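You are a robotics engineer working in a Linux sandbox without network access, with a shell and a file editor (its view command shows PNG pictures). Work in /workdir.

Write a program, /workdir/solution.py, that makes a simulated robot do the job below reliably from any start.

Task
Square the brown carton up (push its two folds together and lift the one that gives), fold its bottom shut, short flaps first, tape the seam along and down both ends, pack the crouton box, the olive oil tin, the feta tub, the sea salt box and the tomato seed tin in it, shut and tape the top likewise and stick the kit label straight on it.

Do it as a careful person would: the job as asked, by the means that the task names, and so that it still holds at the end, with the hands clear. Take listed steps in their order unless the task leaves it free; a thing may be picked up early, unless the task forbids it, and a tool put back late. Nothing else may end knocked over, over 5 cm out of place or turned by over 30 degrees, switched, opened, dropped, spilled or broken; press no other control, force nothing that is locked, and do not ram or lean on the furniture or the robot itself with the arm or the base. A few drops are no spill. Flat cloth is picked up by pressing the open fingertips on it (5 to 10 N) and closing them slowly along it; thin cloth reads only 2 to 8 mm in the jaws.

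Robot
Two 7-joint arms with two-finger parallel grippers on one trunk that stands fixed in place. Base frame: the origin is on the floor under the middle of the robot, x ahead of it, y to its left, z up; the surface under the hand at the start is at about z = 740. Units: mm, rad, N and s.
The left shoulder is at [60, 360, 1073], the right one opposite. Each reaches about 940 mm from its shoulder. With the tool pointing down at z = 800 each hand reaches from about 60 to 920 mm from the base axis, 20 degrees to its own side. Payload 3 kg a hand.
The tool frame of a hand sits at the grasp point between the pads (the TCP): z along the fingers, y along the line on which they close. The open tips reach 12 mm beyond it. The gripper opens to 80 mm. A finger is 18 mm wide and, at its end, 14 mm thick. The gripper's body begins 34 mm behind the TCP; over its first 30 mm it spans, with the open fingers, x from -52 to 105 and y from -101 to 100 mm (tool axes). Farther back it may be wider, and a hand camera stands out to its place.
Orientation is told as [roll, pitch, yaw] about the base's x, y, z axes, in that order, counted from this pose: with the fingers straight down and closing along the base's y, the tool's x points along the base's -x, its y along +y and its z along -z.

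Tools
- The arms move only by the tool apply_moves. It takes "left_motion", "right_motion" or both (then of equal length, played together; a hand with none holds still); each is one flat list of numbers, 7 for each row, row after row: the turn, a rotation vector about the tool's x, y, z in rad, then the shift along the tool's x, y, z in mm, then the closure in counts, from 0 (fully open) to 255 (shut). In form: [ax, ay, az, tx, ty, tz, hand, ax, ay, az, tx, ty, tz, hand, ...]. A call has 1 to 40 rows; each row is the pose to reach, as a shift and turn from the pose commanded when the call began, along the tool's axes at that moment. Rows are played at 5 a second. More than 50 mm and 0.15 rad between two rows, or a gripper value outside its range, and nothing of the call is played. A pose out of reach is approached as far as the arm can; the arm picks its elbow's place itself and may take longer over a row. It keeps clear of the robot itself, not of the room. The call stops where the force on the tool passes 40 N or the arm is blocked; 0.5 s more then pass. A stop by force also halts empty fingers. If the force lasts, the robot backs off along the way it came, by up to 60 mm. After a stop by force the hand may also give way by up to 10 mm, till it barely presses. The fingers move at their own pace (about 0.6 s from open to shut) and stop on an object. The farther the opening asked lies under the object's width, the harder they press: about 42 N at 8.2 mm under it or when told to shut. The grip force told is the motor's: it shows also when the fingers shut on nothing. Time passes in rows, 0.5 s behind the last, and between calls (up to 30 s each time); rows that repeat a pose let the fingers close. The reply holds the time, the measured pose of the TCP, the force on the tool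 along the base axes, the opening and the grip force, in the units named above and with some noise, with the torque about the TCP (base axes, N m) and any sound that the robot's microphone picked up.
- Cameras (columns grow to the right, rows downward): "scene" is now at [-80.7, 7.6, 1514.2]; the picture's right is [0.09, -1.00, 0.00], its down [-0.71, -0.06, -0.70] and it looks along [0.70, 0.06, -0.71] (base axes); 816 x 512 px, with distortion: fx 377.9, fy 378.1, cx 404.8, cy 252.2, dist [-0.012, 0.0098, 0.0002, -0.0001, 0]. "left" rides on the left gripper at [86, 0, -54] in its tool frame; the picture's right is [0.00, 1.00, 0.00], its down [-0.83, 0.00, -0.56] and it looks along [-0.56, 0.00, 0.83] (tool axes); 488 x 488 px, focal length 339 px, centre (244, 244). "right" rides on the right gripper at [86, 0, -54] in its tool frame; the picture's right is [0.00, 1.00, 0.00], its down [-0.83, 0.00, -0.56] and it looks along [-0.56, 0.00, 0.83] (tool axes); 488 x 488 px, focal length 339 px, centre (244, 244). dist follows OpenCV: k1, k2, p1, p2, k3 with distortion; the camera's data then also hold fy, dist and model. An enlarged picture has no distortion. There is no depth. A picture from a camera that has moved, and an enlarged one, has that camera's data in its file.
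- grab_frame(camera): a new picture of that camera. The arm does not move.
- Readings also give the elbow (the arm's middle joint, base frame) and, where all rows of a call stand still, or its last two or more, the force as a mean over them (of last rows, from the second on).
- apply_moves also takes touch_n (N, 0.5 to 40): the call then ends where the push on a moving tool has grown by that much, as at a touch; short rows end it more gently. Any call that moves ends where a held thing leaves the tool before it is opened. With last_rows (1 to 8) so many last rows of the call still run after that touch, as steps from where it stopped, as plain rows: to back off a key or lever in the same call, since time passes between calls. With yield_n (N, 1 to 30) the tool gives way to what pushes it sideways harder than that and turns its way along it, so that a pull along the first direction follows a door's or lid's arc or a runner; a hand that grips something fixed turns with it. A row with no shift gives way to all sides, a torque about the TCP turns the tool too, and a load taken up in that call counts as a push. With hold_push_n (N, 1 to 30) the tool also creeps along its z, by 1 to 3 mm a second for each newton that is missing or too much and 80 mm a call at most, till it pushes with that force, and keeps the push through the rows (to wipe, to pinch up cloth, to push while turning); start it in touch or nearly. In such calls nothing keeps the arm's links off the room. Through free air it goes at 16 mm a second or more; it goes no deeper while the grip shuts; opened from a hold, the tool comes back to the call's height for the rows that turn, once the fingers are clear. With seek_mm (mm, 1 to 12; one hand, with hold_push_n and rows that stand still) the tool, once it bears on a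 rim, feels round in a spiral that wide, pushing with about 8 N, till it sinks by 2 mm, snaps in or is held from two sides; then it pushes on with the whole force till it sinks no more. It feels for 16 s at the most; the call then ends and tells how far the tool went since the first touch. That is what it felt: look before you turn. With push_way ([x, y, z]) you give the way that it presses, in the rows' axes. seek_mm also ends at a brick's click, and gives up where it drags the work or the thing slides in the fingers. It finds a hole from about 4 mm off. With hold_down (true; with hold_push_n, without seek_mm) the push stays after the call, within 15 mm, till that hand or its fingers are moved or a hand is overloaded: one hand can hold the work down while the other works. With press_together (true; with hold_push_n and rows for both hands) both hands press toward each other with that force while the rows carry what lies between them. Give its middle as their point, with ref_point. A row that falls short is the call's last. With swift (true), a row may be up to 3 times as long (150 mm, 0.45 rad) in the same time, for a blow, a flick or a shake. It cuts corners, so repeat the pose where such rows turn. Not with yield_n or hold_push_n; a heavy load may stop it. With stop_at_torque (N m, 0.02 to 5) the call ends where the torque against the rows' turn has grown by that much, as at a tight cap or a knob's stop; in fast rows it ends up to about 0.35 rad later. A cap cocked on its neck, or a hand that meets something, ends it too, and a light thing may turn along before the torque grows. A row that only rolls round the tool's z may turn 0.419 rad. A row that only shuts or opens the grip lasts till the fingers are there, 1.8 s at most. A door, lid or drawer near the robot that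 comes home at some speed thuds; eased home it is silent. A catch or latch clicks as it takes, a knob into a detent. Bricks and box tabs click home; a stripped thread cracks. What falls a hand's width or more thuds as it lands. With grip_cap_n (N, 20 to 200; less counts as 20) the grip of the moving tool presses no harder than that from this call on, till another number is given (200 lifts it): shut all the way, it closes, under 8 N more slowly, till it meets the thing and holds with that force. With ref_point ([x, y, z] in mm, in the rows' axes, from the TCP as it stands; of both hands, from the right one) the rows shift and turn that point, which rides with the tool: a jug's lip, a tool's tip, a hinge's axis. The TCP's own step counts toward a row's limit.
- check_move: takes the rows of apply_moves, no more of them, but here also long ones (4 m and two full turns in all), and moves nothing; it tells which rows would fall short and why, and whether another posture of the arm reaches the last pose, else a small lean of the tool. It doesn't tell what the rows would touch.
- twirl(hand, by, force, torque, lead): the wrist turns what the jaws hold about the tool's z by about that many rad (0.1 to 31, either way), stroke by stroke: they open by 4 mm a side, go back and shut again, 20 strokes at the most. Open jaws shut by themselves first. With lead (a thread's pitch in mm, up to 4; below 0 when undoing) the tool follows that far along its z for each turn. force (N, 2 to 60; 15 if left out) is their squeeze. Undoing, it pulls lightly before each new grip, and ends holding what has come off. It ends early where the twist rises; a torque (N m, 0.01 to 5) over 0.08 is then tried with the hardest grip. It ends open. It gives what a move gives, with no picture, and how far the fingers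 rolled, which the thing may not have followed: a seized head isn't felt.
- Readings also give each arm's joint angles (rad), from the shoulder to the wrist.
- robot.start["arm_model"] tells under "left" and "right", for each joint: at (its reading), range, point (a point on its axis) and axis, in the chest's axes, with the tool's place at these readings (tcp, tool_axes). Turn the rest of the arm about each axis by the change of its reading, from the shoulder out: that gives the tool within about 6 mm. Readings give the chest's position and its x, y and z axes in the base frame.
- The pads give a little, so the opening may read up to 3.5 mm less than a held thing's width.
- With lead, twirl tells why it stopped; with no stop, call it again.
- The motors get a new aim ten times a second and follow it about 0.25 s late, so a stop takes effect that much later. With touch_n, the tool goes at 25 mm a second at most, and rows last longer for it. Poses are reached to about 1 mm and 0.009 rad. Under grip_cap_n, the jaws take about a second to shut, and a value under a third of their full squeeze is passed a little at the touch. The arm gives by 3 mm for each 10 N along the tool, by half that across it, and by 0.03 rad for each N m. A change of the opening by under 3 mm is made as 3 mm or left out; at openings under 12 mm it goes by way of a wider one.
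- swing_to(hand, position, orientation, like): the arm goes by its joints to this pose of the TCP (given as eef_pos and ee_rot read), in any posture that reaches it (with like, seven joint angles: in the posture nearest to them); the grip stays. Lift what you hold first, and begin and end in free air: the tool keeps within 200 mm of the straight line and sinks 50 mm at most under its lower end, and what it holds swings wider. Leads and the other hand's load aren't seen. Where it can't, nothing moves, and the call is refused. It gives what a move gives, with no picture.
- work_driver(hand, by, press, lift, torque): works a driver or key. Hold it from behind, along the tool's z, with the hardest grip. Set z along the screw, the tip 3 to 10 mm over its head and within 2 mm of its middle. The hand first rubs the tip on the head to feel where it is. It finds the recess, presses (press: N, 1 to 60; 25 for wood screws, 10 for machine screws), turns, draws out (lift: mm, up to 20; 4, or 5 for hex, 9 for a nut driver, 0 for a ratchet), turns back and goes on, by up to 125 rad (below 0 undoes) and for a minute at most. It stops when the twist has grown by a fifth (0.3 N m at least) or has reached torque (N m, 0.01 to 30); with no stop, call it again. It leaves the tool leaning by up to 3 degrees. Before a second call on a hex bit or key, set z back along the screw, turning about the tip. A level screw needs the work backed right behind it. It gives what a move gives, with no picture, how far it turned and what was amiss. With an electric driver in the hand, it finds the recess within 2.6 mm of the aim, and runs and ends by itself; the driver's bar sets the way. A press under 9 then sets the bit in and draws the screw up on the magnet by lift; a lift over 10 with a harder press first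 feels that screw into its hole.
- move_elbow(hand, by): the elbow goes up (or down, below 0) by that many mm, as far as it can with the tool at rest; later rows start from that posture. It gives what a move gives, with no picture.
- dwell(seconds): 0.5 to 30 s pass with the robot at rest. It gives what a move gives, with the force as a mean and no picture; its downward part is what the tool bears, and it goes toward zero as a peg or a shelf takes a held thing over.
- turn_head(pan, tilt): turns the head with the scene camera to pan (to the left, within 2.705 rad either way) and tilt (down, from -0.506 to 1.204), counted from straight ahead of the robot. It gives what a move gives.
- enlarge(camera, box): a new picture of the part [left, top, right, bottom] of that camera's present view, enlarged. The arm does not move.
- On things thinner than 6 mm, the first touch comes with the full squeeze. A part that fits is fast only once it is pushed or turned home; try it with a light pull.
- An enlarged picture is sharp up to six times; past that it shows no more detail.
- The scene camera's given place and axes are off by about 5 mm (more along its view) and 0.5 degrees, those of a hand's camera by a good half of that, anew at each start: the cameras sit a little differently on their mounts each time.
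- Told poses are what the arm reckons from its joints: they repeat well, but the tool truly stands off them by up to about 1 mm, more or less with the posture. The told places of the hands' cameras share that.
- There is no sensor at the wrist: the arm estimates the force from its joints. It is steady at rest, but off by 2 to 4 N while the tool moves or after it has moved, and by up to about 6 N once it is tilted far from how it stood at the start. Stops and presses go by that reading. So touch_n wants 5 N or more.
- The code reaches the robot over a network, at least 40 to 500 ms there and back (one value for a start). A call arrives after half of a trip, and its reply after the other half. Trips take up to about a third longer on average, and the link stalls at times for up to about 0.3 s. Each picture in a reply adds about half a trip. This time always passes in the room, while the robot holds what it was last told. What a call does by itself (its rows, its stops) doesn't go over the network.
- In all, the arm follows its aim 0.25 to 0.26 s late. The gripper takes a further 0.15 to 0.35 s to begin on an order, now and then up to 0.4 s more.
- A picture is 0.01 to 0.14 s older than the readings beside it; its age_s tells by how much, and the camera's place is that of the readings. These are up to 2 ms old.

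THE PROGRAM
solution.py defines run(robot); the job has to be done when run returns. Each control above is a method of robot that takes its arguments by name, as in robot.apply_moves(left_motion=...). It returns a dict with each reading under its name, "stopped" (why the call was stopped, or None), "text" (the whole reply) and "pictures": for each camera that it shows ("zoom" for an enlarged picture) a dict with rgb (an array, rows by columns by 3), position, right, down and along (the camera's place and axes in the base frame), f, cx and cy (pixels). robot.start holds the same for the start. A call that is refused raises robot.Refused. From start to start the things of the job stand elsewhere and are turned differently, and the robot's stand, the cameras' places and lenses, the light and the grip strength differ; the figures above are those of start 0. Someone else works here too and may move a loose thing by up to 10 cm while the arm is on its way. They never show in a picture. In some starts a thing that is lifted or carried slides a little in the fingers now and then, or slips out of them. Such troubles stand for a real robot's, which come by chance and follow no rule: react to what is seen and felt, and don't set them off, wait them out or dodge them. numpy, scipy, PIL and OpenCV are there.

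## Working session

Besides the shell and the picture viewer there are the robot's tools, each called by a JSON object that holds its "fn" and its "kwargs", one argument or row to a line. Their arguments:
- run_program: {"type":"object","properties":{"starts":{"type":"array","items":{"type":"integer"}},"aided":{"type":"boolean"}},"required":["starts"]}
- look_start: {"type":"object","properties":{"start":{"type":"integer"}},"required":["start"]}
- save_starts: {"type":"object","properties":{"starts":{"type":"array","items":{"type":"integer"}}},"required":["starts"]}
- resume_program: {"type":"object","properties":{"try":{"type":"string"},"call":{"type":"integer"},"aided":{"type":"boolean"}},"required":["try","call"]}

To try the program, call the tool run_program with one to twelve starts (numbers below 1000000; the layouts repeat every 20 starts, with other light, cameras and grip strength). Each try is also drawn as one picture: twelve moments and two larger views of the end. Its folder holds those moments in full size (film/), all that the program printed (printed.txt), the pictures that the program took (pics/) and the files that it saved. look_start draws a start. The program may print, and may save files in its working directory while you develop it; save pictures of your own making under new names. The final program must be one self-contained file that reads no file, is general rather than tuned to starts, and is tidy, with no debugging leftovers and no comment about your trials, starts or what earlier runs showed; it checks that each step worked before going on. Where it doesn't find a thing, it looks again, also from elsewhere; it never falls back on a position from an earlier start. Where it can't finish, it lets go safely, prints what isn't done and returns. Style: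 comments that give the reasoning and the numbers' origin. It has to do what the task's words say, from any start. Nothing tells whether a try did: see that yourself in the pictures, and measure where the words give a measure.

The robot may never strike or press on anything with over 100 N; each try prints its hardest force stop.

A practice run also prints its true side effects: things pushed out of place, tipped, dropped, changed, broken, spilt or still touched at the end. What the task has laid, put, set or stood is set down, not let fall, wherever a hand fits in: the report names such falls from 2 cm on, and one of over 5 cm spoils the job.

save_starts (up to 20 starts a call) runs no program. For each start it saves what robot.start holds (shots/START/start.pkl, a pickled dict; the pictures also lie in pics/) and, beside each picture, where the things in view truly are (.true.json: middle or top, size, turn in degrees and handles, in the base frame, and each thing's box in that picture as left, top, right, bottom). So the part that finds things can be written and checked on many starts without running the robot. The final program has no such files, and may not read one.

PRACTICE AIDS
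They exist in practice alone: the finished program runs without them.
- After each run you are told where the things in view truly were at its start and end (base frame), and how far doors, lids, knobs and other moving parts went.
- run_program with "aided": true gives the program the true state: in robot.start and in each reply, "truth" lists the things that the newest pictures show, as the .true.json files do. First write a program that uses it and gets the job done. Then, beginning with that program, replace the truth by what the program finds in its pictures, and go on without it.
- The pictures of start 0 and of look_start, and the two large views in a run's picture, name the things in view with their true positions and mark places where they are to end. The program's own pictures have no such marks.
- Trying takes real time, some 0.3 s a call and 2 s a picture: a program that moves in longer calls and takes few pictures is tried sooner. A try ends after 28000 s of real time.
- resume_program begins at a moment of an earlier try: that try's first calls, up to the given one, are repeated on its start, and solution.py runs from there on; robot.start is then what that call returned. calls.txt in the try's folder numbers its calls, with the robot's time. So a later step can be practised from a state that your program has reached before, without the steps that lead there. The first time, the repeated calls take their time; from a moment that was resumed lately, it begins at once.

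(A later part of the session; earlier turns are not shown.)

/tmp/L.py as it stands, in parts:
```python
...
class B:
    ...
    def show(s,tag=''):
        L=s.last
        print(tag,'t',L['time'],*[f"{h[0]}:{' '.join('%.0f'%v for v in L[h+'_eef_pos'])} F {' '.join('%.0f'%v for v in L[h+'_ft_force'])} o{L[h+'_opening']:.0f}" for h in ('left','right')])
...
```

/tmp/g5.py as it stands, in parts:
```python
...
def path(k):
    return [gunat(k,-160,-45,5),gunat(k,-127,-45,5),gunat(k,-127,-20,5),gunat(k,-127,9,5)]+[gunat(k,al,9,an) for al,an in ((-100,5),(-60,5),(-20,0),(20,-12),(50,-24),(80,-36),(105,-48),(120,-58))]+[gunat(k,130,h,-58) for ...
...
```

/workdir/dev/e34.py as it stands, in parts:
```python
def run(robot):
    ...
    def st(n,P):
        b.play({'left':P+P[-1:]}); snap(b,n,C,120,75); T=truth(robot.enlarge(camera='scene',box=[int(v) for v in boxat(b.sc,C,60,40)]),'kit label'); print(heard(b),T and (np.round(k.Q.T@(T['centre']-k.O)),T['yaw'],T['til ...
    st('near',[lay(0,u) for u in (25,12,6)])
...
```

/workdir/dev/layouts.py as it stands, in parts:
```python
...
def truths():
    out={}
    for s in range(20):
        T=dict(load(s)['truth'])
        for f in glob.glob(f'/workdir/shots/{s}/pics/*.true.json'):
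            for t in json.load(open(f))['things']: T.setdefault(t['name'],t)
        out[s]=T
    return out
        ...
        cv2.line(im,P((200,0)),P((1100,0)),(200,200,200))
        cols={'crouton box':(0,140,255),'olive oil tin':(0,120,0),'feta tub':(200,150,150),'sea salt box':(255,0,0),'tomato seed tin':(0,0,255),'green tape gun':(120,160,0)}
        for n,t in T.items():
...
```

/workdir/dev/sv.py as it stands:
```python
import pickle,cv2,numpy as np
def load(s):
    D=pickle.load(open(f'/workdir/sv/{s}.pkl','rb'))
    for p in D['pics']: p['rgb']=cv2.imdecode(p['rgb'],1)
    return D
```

View /tmp/a.png

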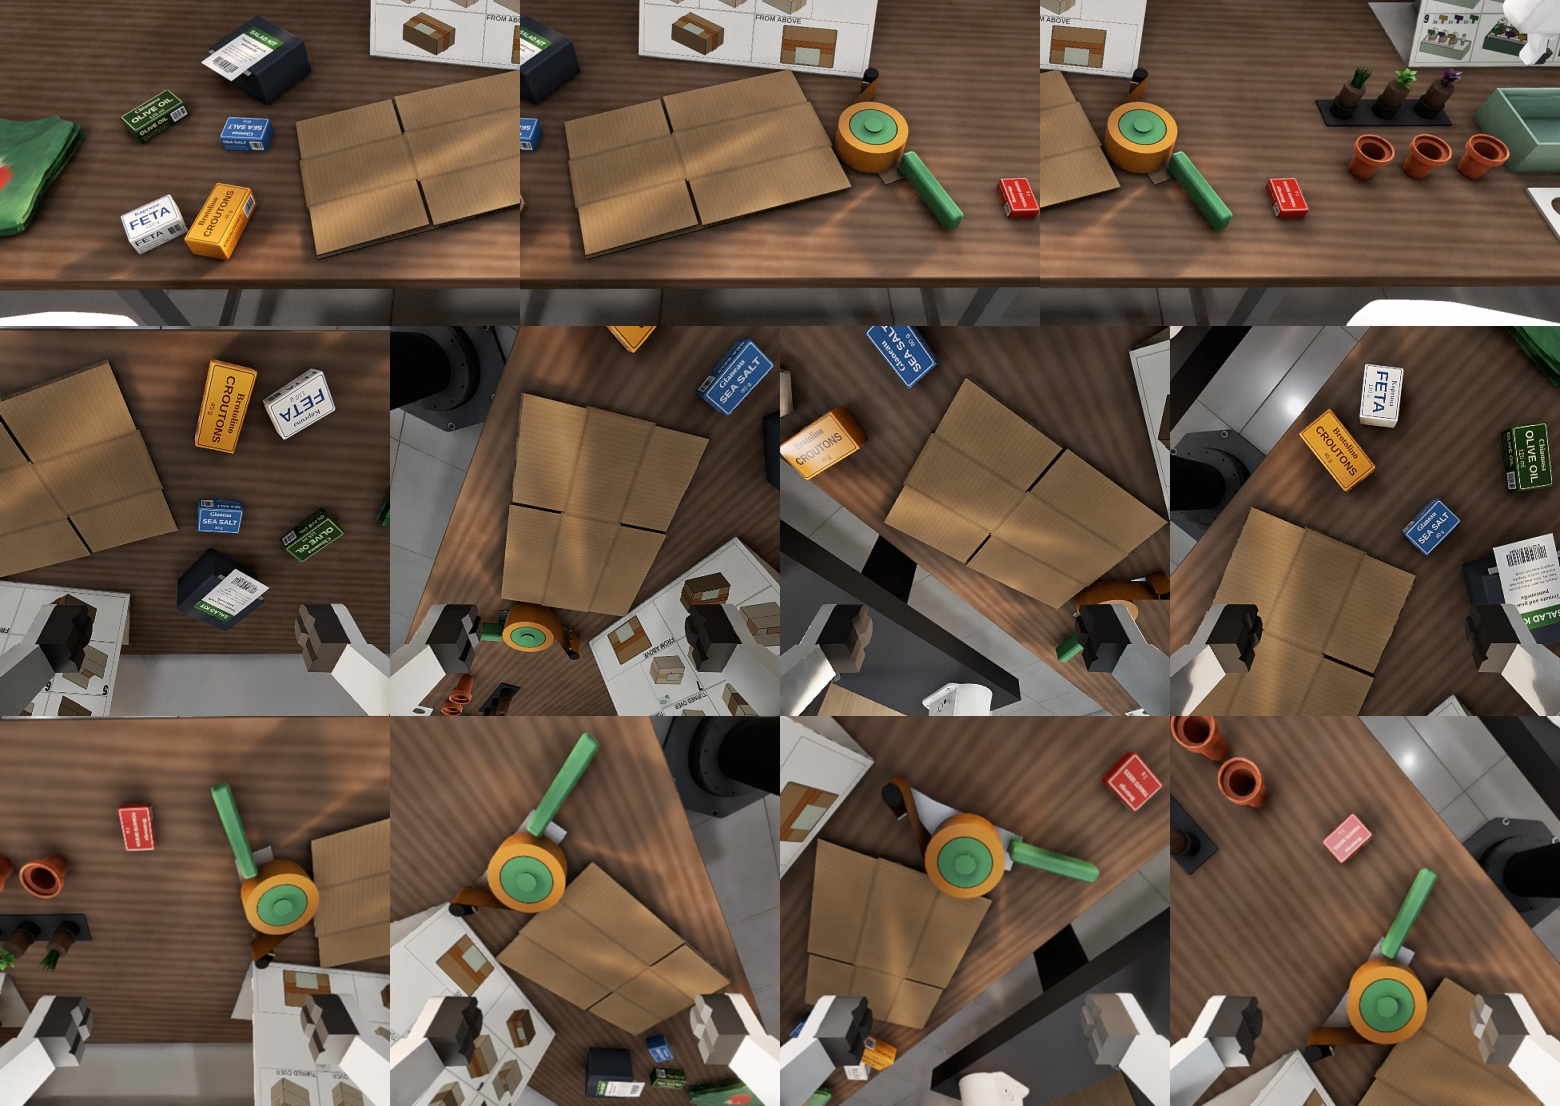

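```bash
cd /workdir && mkdir -p src && python - <<'E'
import sys; sys.path.insert(0,'dev')
from sv import load
import numpy as np
D=load(9)
for p in D['pics'][:6]:
    print({k:(np.round(v,3).tolist() if k in('position','right','down','along') else v) for k,v in p.items() if k not in('rgb','left','right_') and not isinstance(v,tuple)}, p['rgb'].shape)
E
```

```text
{'position': [-83.5, -0.1, 1509.2], 'right': [-0.001, -1.0, 0.0], 'down': [-0.751, 0.001, -0.66], 'along': [0.66, -0.0, -0.751], 'f': 327.4, 'cx': 404.8, 'cy': 252.2, 'fy': 327.6, 'dist': array([-0.012 ,  0.0098,  0.0002, -0.0001,  0.    ]), 'model': 'radial', 'age_s': 0.106, 'tag': 'full'} (512, 816, 3)
{'position': [-83.5, -0.1, 1509.2], 'right': [-0.001, -1.0, 0.0], 'down': [-0.751, 0.001, -0.66], 'along': [0.66, -0.0, -0.751], 'f': 973.6, 'cx': 744.7, 'cy': 221.4, 'age_s': 0.112, 'tag': 'z330'} (510, 816, 3)
{'position': [-83.5, -0.1, 1509.2], 'right': [-0.001, -1.0, 0.0], 'down': [-0.751, 0.001, -0.66], 'along': [0.66, -0.0, -0.751], 'f': 974.1, 'cx': 350.4, 'cy': 221.3, 'age_s': 0.109, 'tag': 'z-60'} (510, 816, 3)
{'position': [-83.5, -0.1, 1509.2], 'right': [-0.001, -1.0, 0.0], 'down': [-0.751, 0.001, -0.66], 'along': [0.66, -0.0, -0.751], 'f': 973.6, 'cx': -43.3, 'cy': 221.4, 'age_s': 0.129, 'tag': 'z-450'} (510, 816, 3)
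{'position': [343.9, 329.4, 1133.9], 'right': [-0.0, 1.0, 0.001], 'down': [0.827, -0.0, 0.562], 'along': [0.562, 0.001, -0.827], 'f': 339.4, 'cx': 244.0, 'cy': 244.0, 'age_s': 0.11, 'tag': 'left'} (488, 488, 3)
{'position': [343.6, -330.0, 1134.1], 'right': [-0.0, 1.0, -0.001], 'down': [0.827, 0.001, 0.562], 'along': [0.562, -0.0, -0.827], 'f': 339.4, 'cx': 244.0, 'cy': 244.0, 'age_s': 0.128, 'tag': 'right'} (488, 488, 3)
```

```bash
cd /workdir && cat > src/00_head.py <<'E'
"""Erect, tape, pack and label the brown carton with two arms.

Units are mm, N and degrees unless a name says otherwise. A pose is (position, axes) in the base
frame; a step of a path is (position, axes, jaw opening).
"""
import itertools

import cv2
import numpy as np
from scipy import ndimage
from scipy.optimize import least_squares
from scipy.spatial.transform import Rotation

HANDS = ('left', 'right')
SIDE = {'left': 1, 'right': -1}
OTHER = {'left': 'right', 'right': 'left'}
TABLE = 740.0
X, Y, Z = np.eye(3)
DOWN = np.diag([-1.0, 1.0, -1.0])  # tool axes at roll = pitch = yaw = 0


class Unfinished(Exception):
    """A step did not work and cannot be put right."""


def sin(a):
    return np.sin(np.radians(a))


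def cos(a):
    return np.cos(np.radians(a))


def turn(axis, a):
    """Rotation by a about base axis 0, 1 or 2; a may be an array."""
    i, j = (axis + 1) % 3, (axis + 2) % 3
    m = np.zeros(np.shape(a) + (3, 3))
    m[..., axis, axis] = 1
    m[..., i, i] = m[..., j, j] = cos(a)
    m[..., j, i] = sin(a)
    m[..., i, j] = -sin(a)
    return m


def rx(a):
    return turn(0, a)


def ry(a):
    return turn(1, a)


def rz(a):
    return turn(2, a)


def norm(v):
    return np.linalg.norm(v, axis=-1)


def unit(v):
    v = np.asarray(v, float)
    return v / norm(v)[..., None]


def wrap(a, period=360):
    return (a + period / 2) % period - period / 2


def axes(z, x):
    """Tool axes with the fingers along z and the camera toward x."""
    z = unit(z)
    x = unit(np.asarray(x, float) - z * np.dot(x, z))
    return np.c_[x, np.cross(z, x), z]


def rotvec(m):
    return Rotation.from_matrix(m).as_rotvec()


def rotmat(v):
    return Rotation.from_rotvec(v).as_matrix()
E
cat > src/30_view.py <<'E'


# ---------------------------------------------------------------------------------------------
# Pictures and cameras

class View:
    """A picture with its camera. The mount's error, once known, is taken off the told place."""

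    def __init__(self, picture, camera):
        self.camera = camera
        self.rgb = np.ascontiguousarray(picture['rgb'])
        self.f = picture['f']
        self.centre = np.array([picture['cx'], picture['cy']])
        self.told = (np.array(picture['position'], float),
                     Rotation.from_matrix(np.c_[picture['right'], picture['down'], picture['along']]).as_matrix())
        self.eye, self.axes = self.told
        self.size = np.array(self.rgb.shape[1::-1])

    def mount(self, error):
        """error: shift (mm) and rotation vector (rad) in the camera's own axes."""
        eye, a = self.told
        self.eye, self.axes = eye + a @ error[:3], a @ rotmat(error[3:])
        return self

    def project(self, points):
        d = (np.asarray(points, float) - self.eye) @ self.axes
        return self.centre + self.f * d[..., :2] / np.maximum(d[..., 2:], 1e-3)

    def rays(self, uv):
        d = (np.asarray(uv, float) - self.centre) / self.f
        return unit(np.concatenate([d, np.ones_like(d[..., :1])], -1) @ self.axes.T)

    def inside(self, uv, rim=2):
        return ((uv >= rim) & (uv <= self.size - 1 - rim)).all(-1)


def sample(image, uv):
    """Bilinear values of an image at points of any shape; the border is repeated."""
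    flat = (np.asarray(uv) - PIXEL).reshape(-1, 2).astype(np.float32)
    count = len(flat)
    flat = np.concatenate([flat, np.zeros((-count % 1024, 2), np.float32)]).reshape(-1, 1024, 2)
    out = cv2.remap(image, flat, None, cv2.INTER_LINEAR, borderMode=cv2.BORDER_REPLICATE)
    return out.reshape((-1,) + image.shape[2:])[:count].reshape(np.shape(uv)[:-1] + image.shape[2:])


PIXEL = 0.5  # picture coordinates count from the corner of the first pixel, arrays from its middle


def plane_grid(x0, x1, y0, y1, step, z):
    gx, gy = np.meshgrid(np.arange(x0, x1, step), np.arange(y0, y1, step), indexing='ij')
    return np.stack([gx, gy, np.full(gx.shape, float(z))], -1)


def calibrate(views):
    """Mount errors of the cameras, from marks that several pictures show.

    The rays to one mark must meet. The hands move by known amounts between the pictures, which
    fixes the scale and the place of the whole.
    """
    step, level = 0.8, TABLE + 30
    sift = cv2.SIFT_create(1500, contrastThreshold=0.02)
    marks = []
    for v in views:
        # Seen from straight above, a mark looks the same from every camera.
        middle = v.rays(v.size / 2)
        middle = v.eye + middle * (level - v.eye[2]) / middle[2]
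        grid = plane_grid(max(200, middle[0] - 350), middle[0] + 350, middle[1] - 420, middle[1] + 420, step, level)
        uv = v.project(grid)
        top = sample(cv2.cvtColor(v.rgb, cv2.COLOR_RGB2GRAY), uv)
        keys, codes = sift.detectAndCompute(top, v.inside(uv, 8).astype(np.uint8))
        at = grid[0, 0] + step * np.array([(k.pt[1], k.pt[0], 0) for k in keys]).reshape(-1, 3)
        marks.append((at, codes))
    pairs = []
    for i, j in itertools.combinations(range(len(views)), 2):
        if norm(views[i].eye - views[j].eye) < 30 or min(len(marks[i][0]), len(marks[j][0])) < 2:
            continue
        (a, ca), (b, cb) = marks[i], marks[j]
        gap = (ca * ca).sum(1)[:, None] + (cb * cb).sum(1) - 2 * ca @ cb.T
        gap[norm(a[:, None] - b) > 90] = 1e9  # parallax of a mark 50 mm off the level, at most
        best = np.argsort(gap, 1)[:, :2]
        first, second = np.take_along_axis(gap, best, 1).T
        for k in np.flatnonzero((first < 0.55 * second) & (first < 250 ** 2)):
            pairs.append((i, j, *views[i].project(a[k]), *views[j].project(b[best[k, 0]])))
    pairs = np.array(pairs).reshape(-1, 6)
    ends = pairs[:, :2].astype(int)
    cameras = sorted({v.camera for v in views})
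    # The sizes of the errors, as the robot's description gives them.
    spread = np.array([[5, 5, 8, .009, .009, .009] if c == 'scene' else [3, 3, 3, .005, .005, .005] for c in cameras])

    def misses(x):
        errors = x.reshape(-1, 6) * spread
        eye, ray = np.zeros((2, len(pairs), 3)), np.zeros((2, len(pairs), 3))
        for n, v in enumerate(views):
            v.mount(errors[cameras.index(v.camera)])
            for e in (0, 1):
                mine = ends[:, e] == n
                eye[e, mine], ray[e, mine] = v.eye, v.rays(pairs[mine, 2 + 2 * e:4 + 2 * e])
        return ((eye[1] - eye[0]) * unit(np.cross(ray[0], ray[1]))).sum(1)

    x = np.zeros(spread.size)
    for soft in (6.0, 2.0, 1.0, 0.7):
        # Wrong matches are weighed down step by step. Marks of one pair of pictures share the
        # arm's own error, so a pair counts as 20 marks at the most.
        weight = 1 / (1 + (misses(x) / soft) ** 2)
        pair = ends[:, 0] * len(views) + ends[:, 1]
        weight /= np.sqrt(np.maximum(1, np.bincount(pair, weight ** 2, len(views) ** 2)[pair] / 20))
        x = least_squares(lambda x: np.r_[misses(x) * weight / soft, x], x, max_nfev=4).x
    left = misses(x)
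    return dict(zip(cameras, x.reshape(-1, 6) * spread)), left
E
cat > dev/v0.py <<'E'
import sys,time,pickle,glob,numpy as np,cv2
sys.path.insert(0,'/workdir/dev')
from sv import load
def src(*names):
    G={}
    for n in names:
        for f in sorted(glob.glob(f'/workdir/src/{n}*.py')): exec(compile(open(f).read(),f,'exec'),G)
    return G
TR=pickle.load(open('/workdir/sv/truths.pkl','rb'))
E
cat > /tmp/t.py <<'E'
from v0 import *
globals().update(src('00','30'))
np.set_printoptions(precision=1,suppress=True,linewidth=200)
out={}
for s in range(20):
    P=load(s)['pics'][1:]
    V=[View(p,p['tag'] if p['tag'] in HANDS else 'scene') for p in P]
    t=time.time(); E,left=calibrate(V); out[s]=E
    print(s,len(left),(abs(left)<1).sum(),'%.2f'%np.median(abs(left)),'%.1fs'%(time.time()-t),*[np.r_[e[:3],np.degrees(e[3:])*10] for e in E.values()])
pickle.dump(out,open('/workdir/sv/cal.pkl','wb'))
E
cd dev && PYTHONPATH=. python /tmp/t.py
```

```text
Traceback (most recent call last):
  File "/tmp/t.py", line 1, in <module>
    from v0 import *
  File "/workdir/dev/v0.py", line 1, in <module>
    import sys,time,pickle,glob,numpy as np,cv2
ModuleNotFoundError: No module named 'cv2'
```

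```bash
cd /workdir && echo $PYTHONPATH; cat > py <<'E'
#!/bin/bash
PYTHONPATH=/workdir/dev:$PYTHONPATH exec python "$@"
E
chmod +x py; ./py /tmp/t.py
```

```text
0 3981 1752 1.63 6.8s [ 1.4 -0.4 -1.2 -0.6  0.3 -1.1] [ 0.2 -2.7 -3.5 -2.8  2.6  1.3] [-1.6 -5.5  2.5 -0.1 -0.3  2. ]
1 3919 1819 1.34 6.2s [-0.9 -4.9 -0.6 -0.6  0.1 -0.2] [-0.6 -2.   0.9 -0.4 -1.7  0.2] [-3.3 -5.2 -2.8 -1.1 -0.8  3.2]
2 4793 2403 0.97 11.8s [ 0.5  4.2 -3.3  0.8  2.3  1.2] [-0.3 -1.5 -1.8  0.3  0.4 -1.5] [-2.  -3.3  4.2 -3.8 -1.4 -2. ]
3 4833 2816 0.56 5.3s [-2.3 -0.9  2.6  2.6 -1.2  0.7] [-0.7 -1.3 -0.1 -0.  -0.8 -2.1] [ 2.5 -2.2  6.9 -0.6  0.9 -3.7]
4 5093 2775 0.70 8.3s [-1.2 -0.2 -1.5 -1.7 -0.3  0.8] [-2.4 -4.4 -3.7  0.3 -0.2 -1.5] [ 1.8  1.5  0.3 -0.8  4.6  1.5]
5 3489 1445 1.64 5.6s [2.2 4.  1.6 0.6 1.4 1.6] [ 1.7  1.  -4.7 -1.4 -1.3  0. ] [-0.3  5.9 -7.8  1.2 -0.8  0.5]
6 4045 1979 1.11 5.2s [ 3.3 -2.2  1.   0.6  0.5  0.2] [ 2.6  0.2  4.4  0.6 -0.1 -0.3] [-3.   0.4  4.6 -5.6  2.8 -3.4]
7 3776 1690 1.40 4.2s [-3.1  2.6 -2.   1.8  1.4 -1.9] [-2.1 -3.6  5.9 -2.3  3.6  0.3] [-2.2  0.4  2.1  2.4 -0.4  4.2]
8 4128 2313 0.61 4.9s [-0.9 -2.5 -1.5  1.3 -3.1  1.8] [-0.  -1.3 -2.8 -0.1 -0.5 -0.1] [ 1.3  2.6 -1.1 -1.   0.4  0.6]
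9 3634 1416 2.86 6.0s [ 0.9 -1.4 -0.9  1.   1.6 -0.4] [-0.1 -0.1  1.3 -0.1 -1.4  3.1] [-6.4 -1.3 -3.8 -3.7  2.   1. ]
10 4750 2805 0.58 7.0s [ 1.9  2.3  0.2  2.3  0.6 -1.2] [-0.6  1.6  5.8 -0.7 -1.  -0.6] [ 1.7 -2.   0.  -2.3  0.1  1.8]
11 3120 1738 0.67 5.7s [-2.7 -0.5 -5.   1.2  0.8 -0.5] [-0.5 -2.1 -3.1  0.1 -2.2 -0.4] [ 4.5  0.9  9.7  3.2 -0.3 -1.5]
12 3009 1485 1.06 5.0s [ 0.5 -1.  -2.1 -2.   1.3 -1.1] [-2.  -2.   0.  -1.   0.9 -1.9] [ 6.1 -3.6  2.4  1.8 -4.1  1.2]
13 5044 3178 0.46 6.1s [ 1.1 -1.6  2.9  1.2  1.7  2.5] [-0.5 -2.3 -2.9  1.   1.2  1.7] [ 6.7  3.1  1.6 -0.6  2.3  1.5]
14 5007 2051 1.98 7.2s [ 3.  -1.4  0.2 -0.3 -0.  -3.3] [0.1 1.3 1.2 0.9 1.5 1.4] [ 3.  -2.3 -3.   3.8 -2.8 -0.2]
15 4818 2682 0.61 7.3s [-2.3 -0.1 -0.1  0.5 -0.7  1.9] [-0.8  0.7 -2.7  0.3  0.1  0.6] [ 1.6  3.  -1.   0.9 -0.3  1.6]
16 5240 3269 0.41 7.3s [ 1.3  0.6 -8.8  0.3  2.9  3.1] [ 1.9 -2.5  0.4 -1.3  0.1  2.2] [-2.1 -2.8  0.8 -0.1  2.5  2.4]
17 4116 2175 0.79 6.5s [-0.4 -2.   2.8  0.8  0.6  0.2] [ 0.8 -1.  -0.7 -0.1  2.6 -0.4] [-3.   0.4 -5.1 -1.  -2.1  2.8]
18 3671 1720 1.19 6.6s [-1.8 -2.4 -4.2  3.3 -1.9  0.4] [-2.3 -0.7  0.5  0.1 -0.2 -2.1] [-5.2  0.6 -8.3 -2.4 -4.6 -2.7]
19 3481 1469 1.73 5.6s [-0.7  1.2 -4.3 -0.8 -1.1 -1.4] [-0.5 -0.3  1.4 -1.7  0.7  1. ] [ 2.4 -2.8 -0.6  0.6 -5.7  3.1]
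```

```bash
cd /workdir && cat >> dev/v0.py <<'E'
def views(G,s,cal=True):
    P=load(s)['pics'][1:]; E=pickle.load(open('/workdir/sv/cal.pkl','rb'))[s]
    V=[G['View'](p,p['tag'] if p['tag'] in ('left','right') else 'scene') for p in P]
    return [v.mount(E[v.camera]) for v in V] if cal else V
def flat_truth(T):
    t=T['brown carton']; a=np.radians(t['yaw']); return np.array(t['centre'][:2])+85*np.array([np.cos(a),np.sin(a)]),t['yaw']+90
E
cat > /tmp/t.py <<'E'
from v0 import *
G=src('00','30'); globals().update(G)
np.set_printoptions(precision=2,suppress=True,linewidth=200)
S={}
def patch(c,yaw,l,w,z,n=9):
    g=np.stack(np.meshgrid(np.linspace(-l/2,l/2,n),np.linspace(-w/2,w/2,n),[0]),-1).reshape(-1,3); return g@rz(yaw).T+[c[0],c[1],z]
for s in range(20):
    V=views(G,s); T=TR[s]; A={}
    for n in ('crouton box','olive oil tin','feta tub','sea salt box','tomato seed tin','kit label','planter pot','folded green t-shirt'):
        if n in T: t=T[n]; A[n]=patch(t['centre'],t['yaw'],t['size'][0]*.85,t['size'][1]*.85,t['foot_top_z'][1])
    c,yaw=flat_truth(T); A['carton']=patch(c,yaw,240,380,750)
    g=T['green tape gun']; O=np.array(g['centre'])+rz(g['yaw'])@[141.5,-48.7,0]; L=lambda a,b:O+rz(g['yaw'])@[a,b,0]
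    A['hub']=patch(L(-105,60),0,40,40,793); A['handle']=patch(L(-230,34.8),g['yaw'],90,10,786)
    A['roll']=np.array([L(-105+44*cos(a),60+44*sin(a))*[1,1,0]+[0,0,793] for a in range(0,360,10)])
    f=T['label feeder']; A['feeder']=np.array([np.array(f['centre'])*[1,1,0]+rz(f['yaw'])@[a,b,0]+[0,0,812] for a in(-50,50) for b in range(-30,40,3)])
    A['wood']=patch(c+[0,0],0,0,0,740)+np.c_[np.linspace(-60,60,81),np.linspace(-760,-560,81)-c[1],np.zeros(81)]*[1,1,1]
    for v in V:
        for n,P in A.items():
            uv=v.project(P)
            if v.inside(uv).all() and (v.camera=='scene' or uv[:,1].max()<340):
                S.setdefault(n,[]).append(np.median(sample(v.rgb,uv),0))
for n,C in S.items():
    C=np.array(C,np.float32); H=cv2.cvtColor(C[None]/255,cv2.COLOR_RGB2HSV)[0]; h=H[:,0]; 
    if n in('tomato seed tin','planter pot','wood'): h=wrap(h)
    q=[1,10,50,90,99]
    print('%-21s'%n,len(C),'H',np.percentile(h,q).round(),'S',np.percentile(H[:,1],q),'V',np.percentile(H[:,2],q))
E
./py /tmp/t.py
```

```text
crouton box           82 H [24. 35. 39. 42. 44.] S [0.36 0.6  0.71 0.75 0.79] V [0.71 0.77 0.89 0.97 1.  ]
olive oil tin         56 H [ 74.  84.  97. 104. 107.] S [0.12 0.26 0.5  0.61 0.74] V [0.18 0.28 0.34 0.47 0.72]
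feta tub              82 H [  0.  22. 127. 240. 332.] S [0.   0.   0.02 0.08 0.11] V [0.73 0.81 0.92 0.99 1.  ]
sea salt box          74 H [204. 207. 211. 214. 219.] S [0.06 0.34 0.54 0.61 0.65] V [0.47 0.56 0.7  0.81 0.89]
kit label             39 H [ 15.  25.  78. 204. 334.] S [0.   0.01 0.03 0.09 0.11] V [0.62 0.71 0.86 0.95 0.96]
carton                20 H [30. 35. 37. 41. 42.] S [0.31 0.32 0.38 0.45 0.47] V [0.56 0.65 0.76 0.84 0.88]
hub                   96 H [110. 126. 142. 152. 159.] S [0.08 0.1  0.29 0.43 0.45] V [0.52 0.61 0.72 0.91 1.  ]
handle                96 H [118. 128. 142. 148. 151.] S [0.11 0.15 0.34 0.42 0.45] V [0.53 0.61 0.71 0.92 1.  ]
roll                  92 H [29. 31. 38. 43. 60.] S [0.06 0.13 0.47 0.66 0.73] V [0.72 0.77 0.86 1.   1.  ]
tomato seed tin       62 H [-8.  0.  5. 10. 16.] S [0.09 0.18 0.51 0.71 0.8 ] V [0.73 0.8  0.89 0.99 1.  ]
planter pot           21 H [14. 15. 18. 23. 25.] S [0.46 0.56 0.67 0.76 0.81] V [0.37 0.42 0.52 0.61 0.7 ]
wood                  13 H [13. 16. 25. 28. 30.] S [0.23 0.26 0.4  0.5  0.57] V [0.36 0.48 0.54 0.69 0.78]
feeder                33 H [ 80. 204. 212. 222. 250.] S [0.04 0.06 0.15 0.21 0.24] V [0.18 0.22 0.3  0.36 0.38]
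folded green t-shirt  2 H [119. 119. 120. 121. 121.] S [0.36 0.36 0.36 0.37 0.37] V [0.53 0.54 0.55 0.55 0.56]
```

```bash
cd /workdir && python - <<'E'
s=open('src/30_view.py').read()
s=s.replace("""        self.size = np.array(self.rgb.shape[1::-1])
""","""        self.size = np.array(self.rgb.shape[1::-1])
        smooth = cv2.GaussianBlur(self.rgb.astype(np.float32), (0, 0), 0.7)
        self.log = np.log(smooth + 25)  # an edge then has the same step in sun and in shade
        self.hsv = cv2.cvtColor(smooth / 255, cv2.COLOR_RGB2HSV)
        self.screen = np.zeros(self.rgb.shape[:2], np.float32)  # 1 where the robot is in the way
""")
s=s.replace("""        return ((uv >= rim) & (uv <= self.size - 1 - rim)).all(-1)
""","""        return ((uv >= rim) & (uv <= self.size - rim)).all(-1)

    def shows(self, points, boxes=()):
        \"\"\"Whether points are in the picture, and hidden neither by the robot nor by the boxes.\"\"\"
        uv = self.project(points)
        seen = self.inside(uv, 3) & (sample(self.screen, uv) < 0.5)
        for box in boxes:
            seen &= ~box.hides(points, self.eye)
        return seen
""")
open('src/30_view.py','w').write(s)
E
cat > src/05_box.py <<'E'


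class Box:
    """A block: its middle, its axes and its size along them."""

    CORNERS = np.array(list(itertools.product((-1, 1), repeat=3)))

    def __init__(self, centre, axes, size):
        self.centre, self.axes, self.half = np.array(centre, float), axes, np.array(size, float) / 2

    def at(self, local):
        return self.centre + np.asarray(local, float) @ self.axes.T

    def distance(self, points):
        """How far points lie outside; below 0 inside."""
        e = np.abs((points - self.centre) @ self.axes) - self.half
        return norm(np.maximum(e, 0)) + np.minimum(e.max(-1), 0)

    def hides(self, points, eye):
        """Whether the block lies between the eye and the points; its own outline stays seen."""
        a, d = (eye - self.centre) @ self.axes, (points - eye) @ self.axes + 1e-9
        half = np.maximum(self.half - 0.7, 0.05)
        t0, t1 = (-half - a) / d, (half - a) / d
        enter, leave = np.minimum(t0, t1).max(-1), np.maximum(t0, t1).min(-1)
        return (enter < leave) & (enter < 1) & (leave > 0)

    def edges(self, foot=True):
        """The edges as pairs of ends; without those that stand on the table unless foot."""
        ends = [(a, b) for a, b in itertools.combinations(self.CORNERS, 2)
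                if np.abs(a - b).sum() == 2 and (foot or a[2] + b[2] > -2)]
        return self.at(np.array(ends) * self.half)


def standing(xy, yaw, size, foot=TABLE):
    return Box([xy[0], xy[1], foot + size[2] / 2], rz(yaw), size)
E
cat > src/32_fit.py <<'E'


def colour(view, points, hue, width, pale=0.2):
    """0 to 1: how well the picture has this hue at the points. Glare only takes saturation away."""
    h, s, _ = np.moveaxis(sample(view.hsv, view.project(points)), -1, 0)
    return np.clip(2 - 2 * np.abs(wrap(h - hue)) / width, 0, 1) * np.clip(s / pale - 0.5, 0, 1)


def whiteness(view, points):
    _, s, v = np.moveaxis(sample(view.hsv, view.project(points)), -1, 0)
    return np.clip(2.5 - s / 0.1, 0, 1) * np.clip((v - 0.45) / 0.2, 0, 1)


def mean_of_views(views, points, measure, boxes=()):
    """Mean of measure(view, points) over the pictures that show each point; 0 where none does."""
    total, count = np.zeros((2,) + points.shape[:-1], np.float32)
    for v in views:
        seen = v.shows(points, boxes)
        if seen.any():
            total[seen] += measure(v, points[seen])
            count += seen
    return total / np.maximum(count, 1)


def fit(model, guess, spread, views, others=(), pitch=7.0, rounds=(1, 0.3, 0.1)):
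    """Lay a model's edges on the edges in the pictures.

    model(numbers) gives edges (pairs of ends) and the blocks that can hide them. The numbers are
    sought within about twice the spread. Returns them and the share of the seen edges that lie on
    an edge of a picture.
    """
    x, spread = np.array(guess, float), np.array(spread, float)
    rng = np.random.default_rng(0)
    ends = model(x)[0]
    counts = np.maximum(1, norm(ends[:, 1] - ends[:, 0]) // pitch).astype(int)
    which = np.repeat(np.arange(len(ends)), counts)
    part = np.concatenate([(np.arange(n) + 0.5) / n for n in counts])[:, None]
    half, quality = 40, 0.0  # a profile across an edge has 2 * half + 1 samples

    def points(numbers):
        e, blocks = model(numbers)
        return e[which, 0] * (1 - part) + e[which, 1] * part, unit(e[which, 1] - e[which, 0]), blocks

    for scale in rounds:
        p, along, blocks = points(x)
        moved = [points(x + 0.01 * d)[0] for d in np.diag(spread * scale)]
        slopes, peaks, steps = [], [], []
        for v in views:
            seen = v.shows(p, list(blocks) + list(others))
            uv = v.project(p[seen])
            tangent = v.project(p[seen] + along[seen]) - uv
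            # An edge seen end on tells nothing.
            long = norm(tangent) > 0.3 * v.f / norm(p[seen] - v.eye)
            if long.sum() < 4:
                continue
            seen[seen], uv, tangent = long, uv[long], unit(tangent[long])
            across = tangent[:, ::-1] * [1, -1]
            slope = np.stack([((v.project(m[seen]) - uv) * across).sum(1) for m in moved], 1) / 0.01
            step = max(0.25, 2.5 * np.percentile(norm(slope), 90) / half)
            line = uv[:, None] + across[:, None] * (np.arange(-half, half + 1) * step)[:, None]
            shift = across[:, None] * max(0.8, step * 0.6)
            jump = sum(sample(v.log, line + shift + t * tangent[:, None]) - sample(v.log, line - shift + t * tangent[:, None])
                       for t in (-2, 0, 2)) / 3
            strength = norm(jump)
            crest = strength >= ndimage.maximum_filter1d(strength, 3, axis=1)
            peaks.append(crest * strength ** 2 / (strength ** 2 + 0.12 ** 2))
            slopes.append(slope / step)
            steps.append(np.full(len(slope), step))
        if not slopes:
            return x, 0.0
        slopes, peaks, steps = np.concatenate(slopes), np.concatenate(peaks), np.concatenate(steps)
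        rows, reach = np.arange(len(slopes)), np.arange(-12, 13)
        width = 4.0 if scale == rounds[-1] else 2.5
        pull = np.exp(ndimage.grey_dilation(np.log(peaks + 1e-4), structure=-0.5 * (reach[None] / width) ** 2))
        pull[:, [0, -1]] = pull.mean()

        def score(d):
            at = np.clip(d @ slopes.T + half, 0, 2 * half - 1e-6)
            i = at.astype(int)
            return (pull[rows, i] * (i + 1 - at) + pull[rows, i + 1] * (at - i)).mean(1)

        # Draw trials, then draw again round the best of them, ever closer.
        trials = np.r_[np.zeros((1, len(x))), rng.normal(0, 1, (500 if scale == 1 else 150, len(x)))]
        for size in (0.4, 0.25, 0.15, 0.08, 0.04, 0.02):
            best = trials[np.argsort(-score(trials))[:6]]
            trials = np.r_[best, np.repeat(best, 20, 0) + rng.normal(0, size, (120, len(x)))]
        scores = score(trials)
        x, quality = x + trials[scores.argmax()] * spread * scale, scores.max()
    return x, quality
E
cat > src/35_find.py <<'E'


# ---------------------------------------------------------------------------------------------
# The things of the job

# Size (length, width, height) and the hue and its tolerance; the feta tub is white.
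GOODS = {
    'crouton box': ((100, 54, 40), (39, 18, 0.42)),
    'olive oil tin': ((90, 50, 32), (95, 36, 0.2)),
    'feta tub': ((70, 52, 36), None),
    'sea salt box': ((70, 46, 32), (211, 30, 0.2)),
    'tomato seed tin': ((60, 42, 22), (2, 20, 0.25)),
}


def blobs(image, grid, shape, count=3):
    """The best places (x, y, yaw, score) for a rectangle that is filled and has a bare rim."""
    step = grid[1, 0, 0] - grid[0, 0, 0]
    reach = int((np.hypot(*shape) / 2 + 14) / step)
    cells = np.stack(np.meshgrid(*[np.arange(-reach, reach + 1) * step] * 2, indexing='ij'), -1)
    yaws, scores = np.arange(0, 180, 10), []
    for yaw in yaws:
        out = (np.abs(cells @ rz(yaw)[:2, :2]) - np.array(shape) / 2).max(-1)
        fill, rim = out < 0, (out > 4) & (out < 16)
        scores.append(cv2.filter2D(image, -1, (fill / fill.sum() - rim / rim.sum()).astype(np.float32)))
    best, turned, found = np.max(scores, 0), np.argmax(scores, 0), []
    for _ in range(count):
        i = np.unravel_index(best.argmax(), best.shape)
        found.append((*grid[i][:2], yaws[turned[i]], best[i]))
        best[norm(grid[..., :2] - grid[i][:2]) < 50] = -1
    return found


def find_good(name, views, area, others=(), size=None, foot=TABLE):
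    """The good's block and how sure that is, from its colour and then from its edges."""
    size, hue = size or GOODS[name][0], GOODS[name][1]
    grid = plane_grid(*area, 4.0, foot + size[2])
    image = mean_of_views(views, grid, (lambda v, p: colour(v, p, *hue)) if hue else whiteness, others)

    def model(x):
        box = standing(x, x[2], size, foot)
        return box.edges(), [box]

    found = []
    places = blobs(image, grid, size[:2])
    for *guess, filled in places:
        if filled > max(0.1, 0.5 * places[0][3]):
            x, quality = fit(model, guess, (5, 5, 7), views, others)
            found.append((quality * min(filled, 0.4) / 0.4, quality, filled, x))
    return found
E
cat > /tmp/t.py <<'E'
from v0 import *
G=src('00','05','30','32','35'); globals().update(G)
np.set_printoptions(precision=1,suppress=True,linewidth=200)
for s in range(20):
    V=views(G,s); T=TR[s]; t0=time.time(); o=[]
    for n in GOODS:
        F=find_good(n,V,(240,860,-700,700)); F.sort(key=lambda f:-f[0]); t=T[n]
        if not F: o.append('none'); continue
        _,q,fl,x=F[0]
        o.append('%4.1f %4.1f %4.1f q%.2f f%.2f/%.2f'%(x[0]-t['centre'][0],x[1]-t['centre'][1],wrap(x[2]-t['yaw'],180),q,fl,F[1][0] if len(F)>1 else 0))
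    print('%2d'%s,' |'.join(o),'%.0fs'%(time.time()-t0))
E
./py /tmp/t.py
```

```text
 0 -0.5  1.3  0.4 q0.63 f0.48/0.20 | 0.5  2.8  0.4 q0.59 f0.61/0.00 | 0.5  1.1 -0.2 q0.72 f0.74/0.32 |-0.2  2.0 -0.2 q0.51 f0.62/0.24 | 1.3  1.0 -0.2 q0.57 f0.55/0.37 1s
 1 -0.1  0.1 -0.2 q0.65 f0.50/0.33 |-3.9  2.7 -0.5 q0.46 f0.51/0.20 |-0.7  0.6 -0.3 q0.64 f0.67/0.22 | 0.4  0.7  0.0 q0.52 f0.59/0.00 |-0.1 -0.1  0.4 q0.47 f0.44/0.16 1s
 2 -1.2  0.1 -0.0 q0.78 f0.49/0.33 |-2.7  0.8  0.4 q0.57 f0.55/0.00 |-1.1 -0.3 -0.8 q0.62 f0.62/0.22 |-1.6  0.6  0.4 q0.56 f0.64/0.00 |-1.4 -0.5  1.5 q0.49 f0.61/0.26 1s
 3 -0.4  0.9  0.3 q0.73 f0.51/0.26 |-2.0  1.9  0.2 q0.58 f0.55/0.00 |-1.2  1.5  0.3 q0.76 f0.70/0.24 |-1.4  1.7 -0.9 q0.54 f0.65/0.00 |-1.8  1.4 -0.1 q0.57 f0.63/0.24 1s
 4  0.2  0.7 -0.3 q0.76 f0.65/0.33 | 1.3  1.9 -0.2 q0.64 f0.66/0.00 | 0.3  0.8 -0.1 q0.72 f0.72/0.24 | 0.5  0.5 -0.6 q0.59 f0.59/0.00 |-6.9 13.2 -88.2 q0.44 f0.57/0.19 1s
 5  0.9 -0.2 -0.4 q0.60 f0.43/0.36 | 1.1  0.7 -0.2 q0.48 f0.44/0.38 | 1.6  0.3 -0.1 q0.63 f0.78/0.23 | 1.5  0.6 -0.3 q0.51 f0.51/0.00 |-1.5  0.0 -1.0 q0.53 f0.65/0.25 1s
 6 -0.7 -0.0  0.2 q0.72 f0.49/0.29 |-2.2  0.5  0.9 q0.49 f0.50/0.27 |-1.2  0.3  0.6 q0.64 f0.73/0.26 |-0.3  0.9  0.1 q0.71 f0.45/0.00 | 2.1  2.7  1.1 q0.44 f0.45/0.28 1s
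 7 -0.3  0.1 -0.7 q0.61 f0.49/0.26 |-1.0  0.9  1.2 q0.49 f0.61/0.35 |-0.1 -0.9  0.4 q0.59 f0.66/0.27 | 0.3  1.0 -0.2 q0.42 f0.50/0.00 | 0.4 -0.3  0.3 q0.60 f0.49/0.25 1s
 8  1.4  0.6 -0.2 q0.69 f0.49/0.23 | 2.4  1.4  0.4 q0.51 f0.53/0.13 | 1.2  0.7 -0.2 q0.69 f0.76/0.23 | 1.7  0.0 -0.4 q0.68 f0.69/0.00 | 2.1  4.3  0.2 q0.47 f0.62/0.26 1s
 9  0.5 -0.7 -0.3 q0.62 f0.52/0.37 |-3.4 -3.6 -0.1 q0.63 f0.68/0.29 | 0.6 -0.5 -0.3 q0.57 f0.69/0.28 |-0.8 -0.6  0.4 q0.61 f0.72/0.00 | 0.9 -1.6 -1.2 q0.51 f0.57/0.31 1s
10  0.0 -0.7 -0.2 q0.76 f0.56/0.27 | 1.6  0.7  0.2 q0.66 f0.47/0.00 |-0.4 -0.3 -0.7 q0.71 f0.72/0.39 | 0.2 -0.6  0.8 q0.68 f0.71/0.00 | 0.4 -0.4  0.8 q0.56 f0.53/0.18 1s
11  0.6  0.2  0.5 q0.63 f0.41/0.44 |-1.2 -0.4 -0.3 q0.66 f0.63/0.30 | 0.1  0.0  0.0 q0.59 f0.63/0.25 | 0.6  0.4 -0.7 q0.70 f0.65/0.00 | 1.4  0.1 -0.3 q0.51 f0.63/0.00 1s
12 -0.6  1.2  0.0 q0.65 f0.46/0.19 |-0.2  1.3 -0.0 q0.68 f0.65/0.00 |-0.7  0.2  0.5 q0.65 f0.72/0.23 |-0.9  0.4 -0.1 q0.67 f0.65/0.00 |-0.2  4.9 -2.2 q0.43 f0.51/0.25 1s
13 -0.2 -0.8 -0.0 q0.69 f0.41/0.35 |-3.6  1.8  0.6 q0.52 f0.58/0.00 |-0.6 -1.1  0.0 q0.58 f0.60/0.22 | 0.2 -0.3  0.1 q0.59 f0.63/0.00 | 3.0  1.0  1.3 q0.44 f0.60/0.23 1s
14  0.3  0.1  0.1 q0.65 f0.59/0.29 | 0.8 -0.4  0.1 q0.55 f0.53/0.00 | 0.1 -0.1 -0.2 q0.66 f0.80/0.25 | 1.3  1.5  0.6 q0.55 f0.67/0.00 | 1.4  2.8  0.6 q0.45 f0.53/0.23 1s
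15  1.2 -1.2 -0.3 q0.73 f0.53/0.29 | 0.2  0.8  0.1 q0.52 f0.49/0.00 | 1.1 -1.4 -0.6 q0.73 f0.79/0.27 | 1.1 -0.2 -0.1 q0.56 f0.65/0.31 | 1.0 -2.2  0.4 q0.54 f0.53/0.21 1s
16 -1.3  1.0  0.3 q0.70 f0.41/0.31 |-0.3  0.2  0.9 q0.64 f0.54/0.20 |-0.8  0.9 -0.2 q0.68 f0.69/0.22 |-0.6  0.3  0.1 q0.49 f0.46/0.00 |-1.1 -0.6  0.9 q0.52 f0.42/0.22 1s
17  1.2 -1.5  0.0 q0.62 f0.45/0.31 | 1.3 -1.9  0.1 q0.68 f0.72/0.00 | 0.6 -1.5 -0.3 q0.70 f0.78/0.23 | 1.3 -2.4 -0.1 q0.58 f0.51/0.00 |-9.6  6.8 -89.4 q0.41 f0.31/0.24 1s
18 -0.2  1.1  0.2 q0.67 f0.59/0.29 |-0.7  2.4  0.9 q0.51 f0.48/0.19 |-0.6  0.6  0.3 q0.76 f0.79/0.24 |-0.2  1.0 -1.1 q0.70 f0.69/0.00 |-0.4  0.6 -0.2 q0.57 f0.50/0.40 1s
19 -0.6 -0.7 -0.4 q0.58 f0.51/0.26 | 0.0  0.5 -0.4 q0.50 f0.58/0.00 |-0.3 -0.6 -0.1 q0.58 f0.71/0.26 | 0.4  0.1 -0.3 q0.52 f0.55/0.00 | 0.7 -1.1 -0.9 q0.55 f0.61/0.24 1s
```

```bash
cd /workdir && cat > /tmp/t.py <<'E'
from v0 import *
G=src('00','05','30','32','35'); globals().update(G)
tiles=[]
for s in (0,2,5,7,10,11,14,16,17,19):
    V=views(G,s)
    grid=plane_grid(180,1100,-900,900,4.0,745)
    sc=[v for v in V if v.camera=='scene']
    rgb=np.stack([mean_of_views(sc,grid,lambda v,p:sample(v.rgb,v.project(p))[:,k]) for k in range(3)],-1).astype(np.uint8)
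    h=mean_of_views(V,grid,lambda v,p:np.clip((wrap(sample(v.hsv,v.project(p))[:,0])-10)/35,0,1))
    tiles.append(np.hstack([rgb[::-1,::-1,::-1],cv2.applyColorMap((h[::-1,::-1]*255).astype(np.uint8),cv2.COLORMAP_JET)]))
im=np.vstack([np.hstack(tiles[i:i+2]) for i in range(0,10,2)]); cv2.imwrite('/tmp/a.png',cv2.resize(im,None,fx=.85,fy=.85,interpolation=cv2.INTER_AREA))
E
./py /tmp/t.py
```

```text
(no output)
```

View /tmp/a.png

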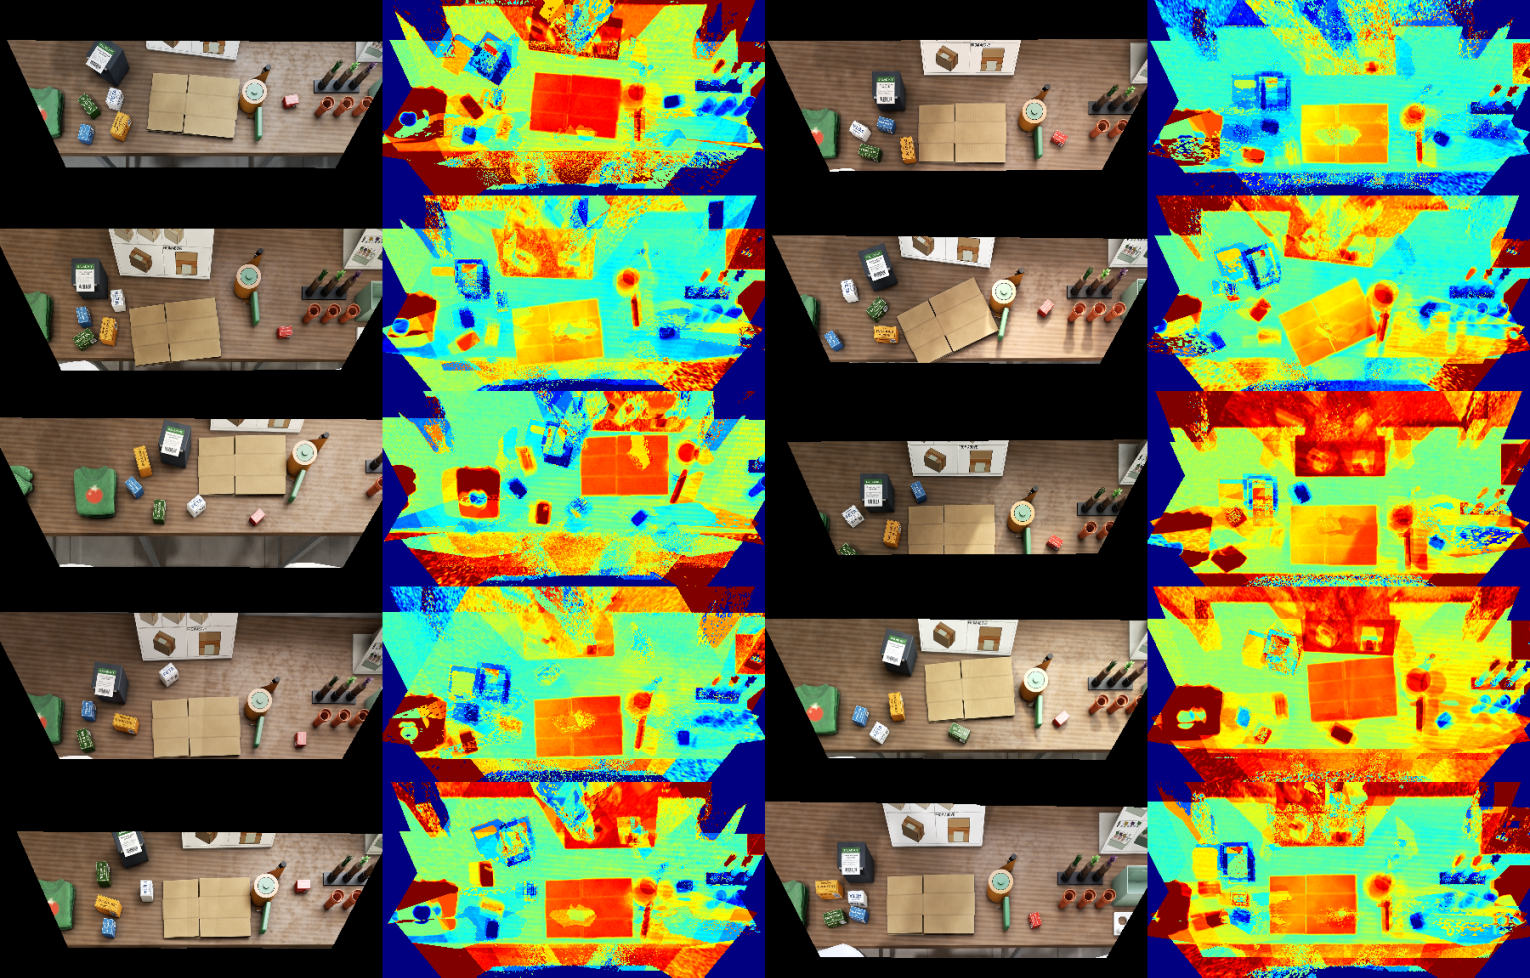

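```bash
cd /workdir && cat > /tmp/t.py <<'E'
from v0 import *
G=src('00','05','30','32','35'); globals().update(G)
def rect(v,O,yaw,ra,rb,z,k=2):
    g=plane_grid(*ra,*rb,1/k,0)@rz(yaw).T+[O[0],O[1],z]; im=np.ascontiguousarray(sample(v.rgb,v.project(g)).transpose(1,0,2)[::-1,:,::-1])
    for a in range(-400,400,20):
        x=int((a-ra[0])*k); y=int((rb[1]-a)*k)
        cv2.line(im,(x,0),(x,8 if a%100 else 20),(0,255,255)); cv2.line(im,(0,y),(8 if a%100 else 20,y),(0,255,255))
    return im
s=9; V=views(G,s); T=TR[s]
g=T['green tape gun']; O=np.array(g['centre'])+rz(g['yaw'])@[141.5,-48.7,0]
a=[rect(V[i],O,g['yaw'],(-310,30),(-30,130),z,1.5) for i,z in ((4,793),(6,793),(8,793),(4,786),(8,786),(8,742))]
f=T['kit label']
b=[rect(v,f['centre'],f['yaw']+90,(-80,120),(-85,85),z,1.5) for v,z in ((V[0],815),(V[3],815),(V[9],815),(V[3],740),(V[0],740))]
r3=np.hstack(b); r3=np.pad(r3,((0,0),(0,1530-r3.shape[1]),(0,0)))
cv2.imwrite('/tmp/a.png',np.vstack([np.hstack(a[:3]),np.hstack(a[3:]),r3]))
E
./py /tmp/t.py
```

```text
(no output)
```

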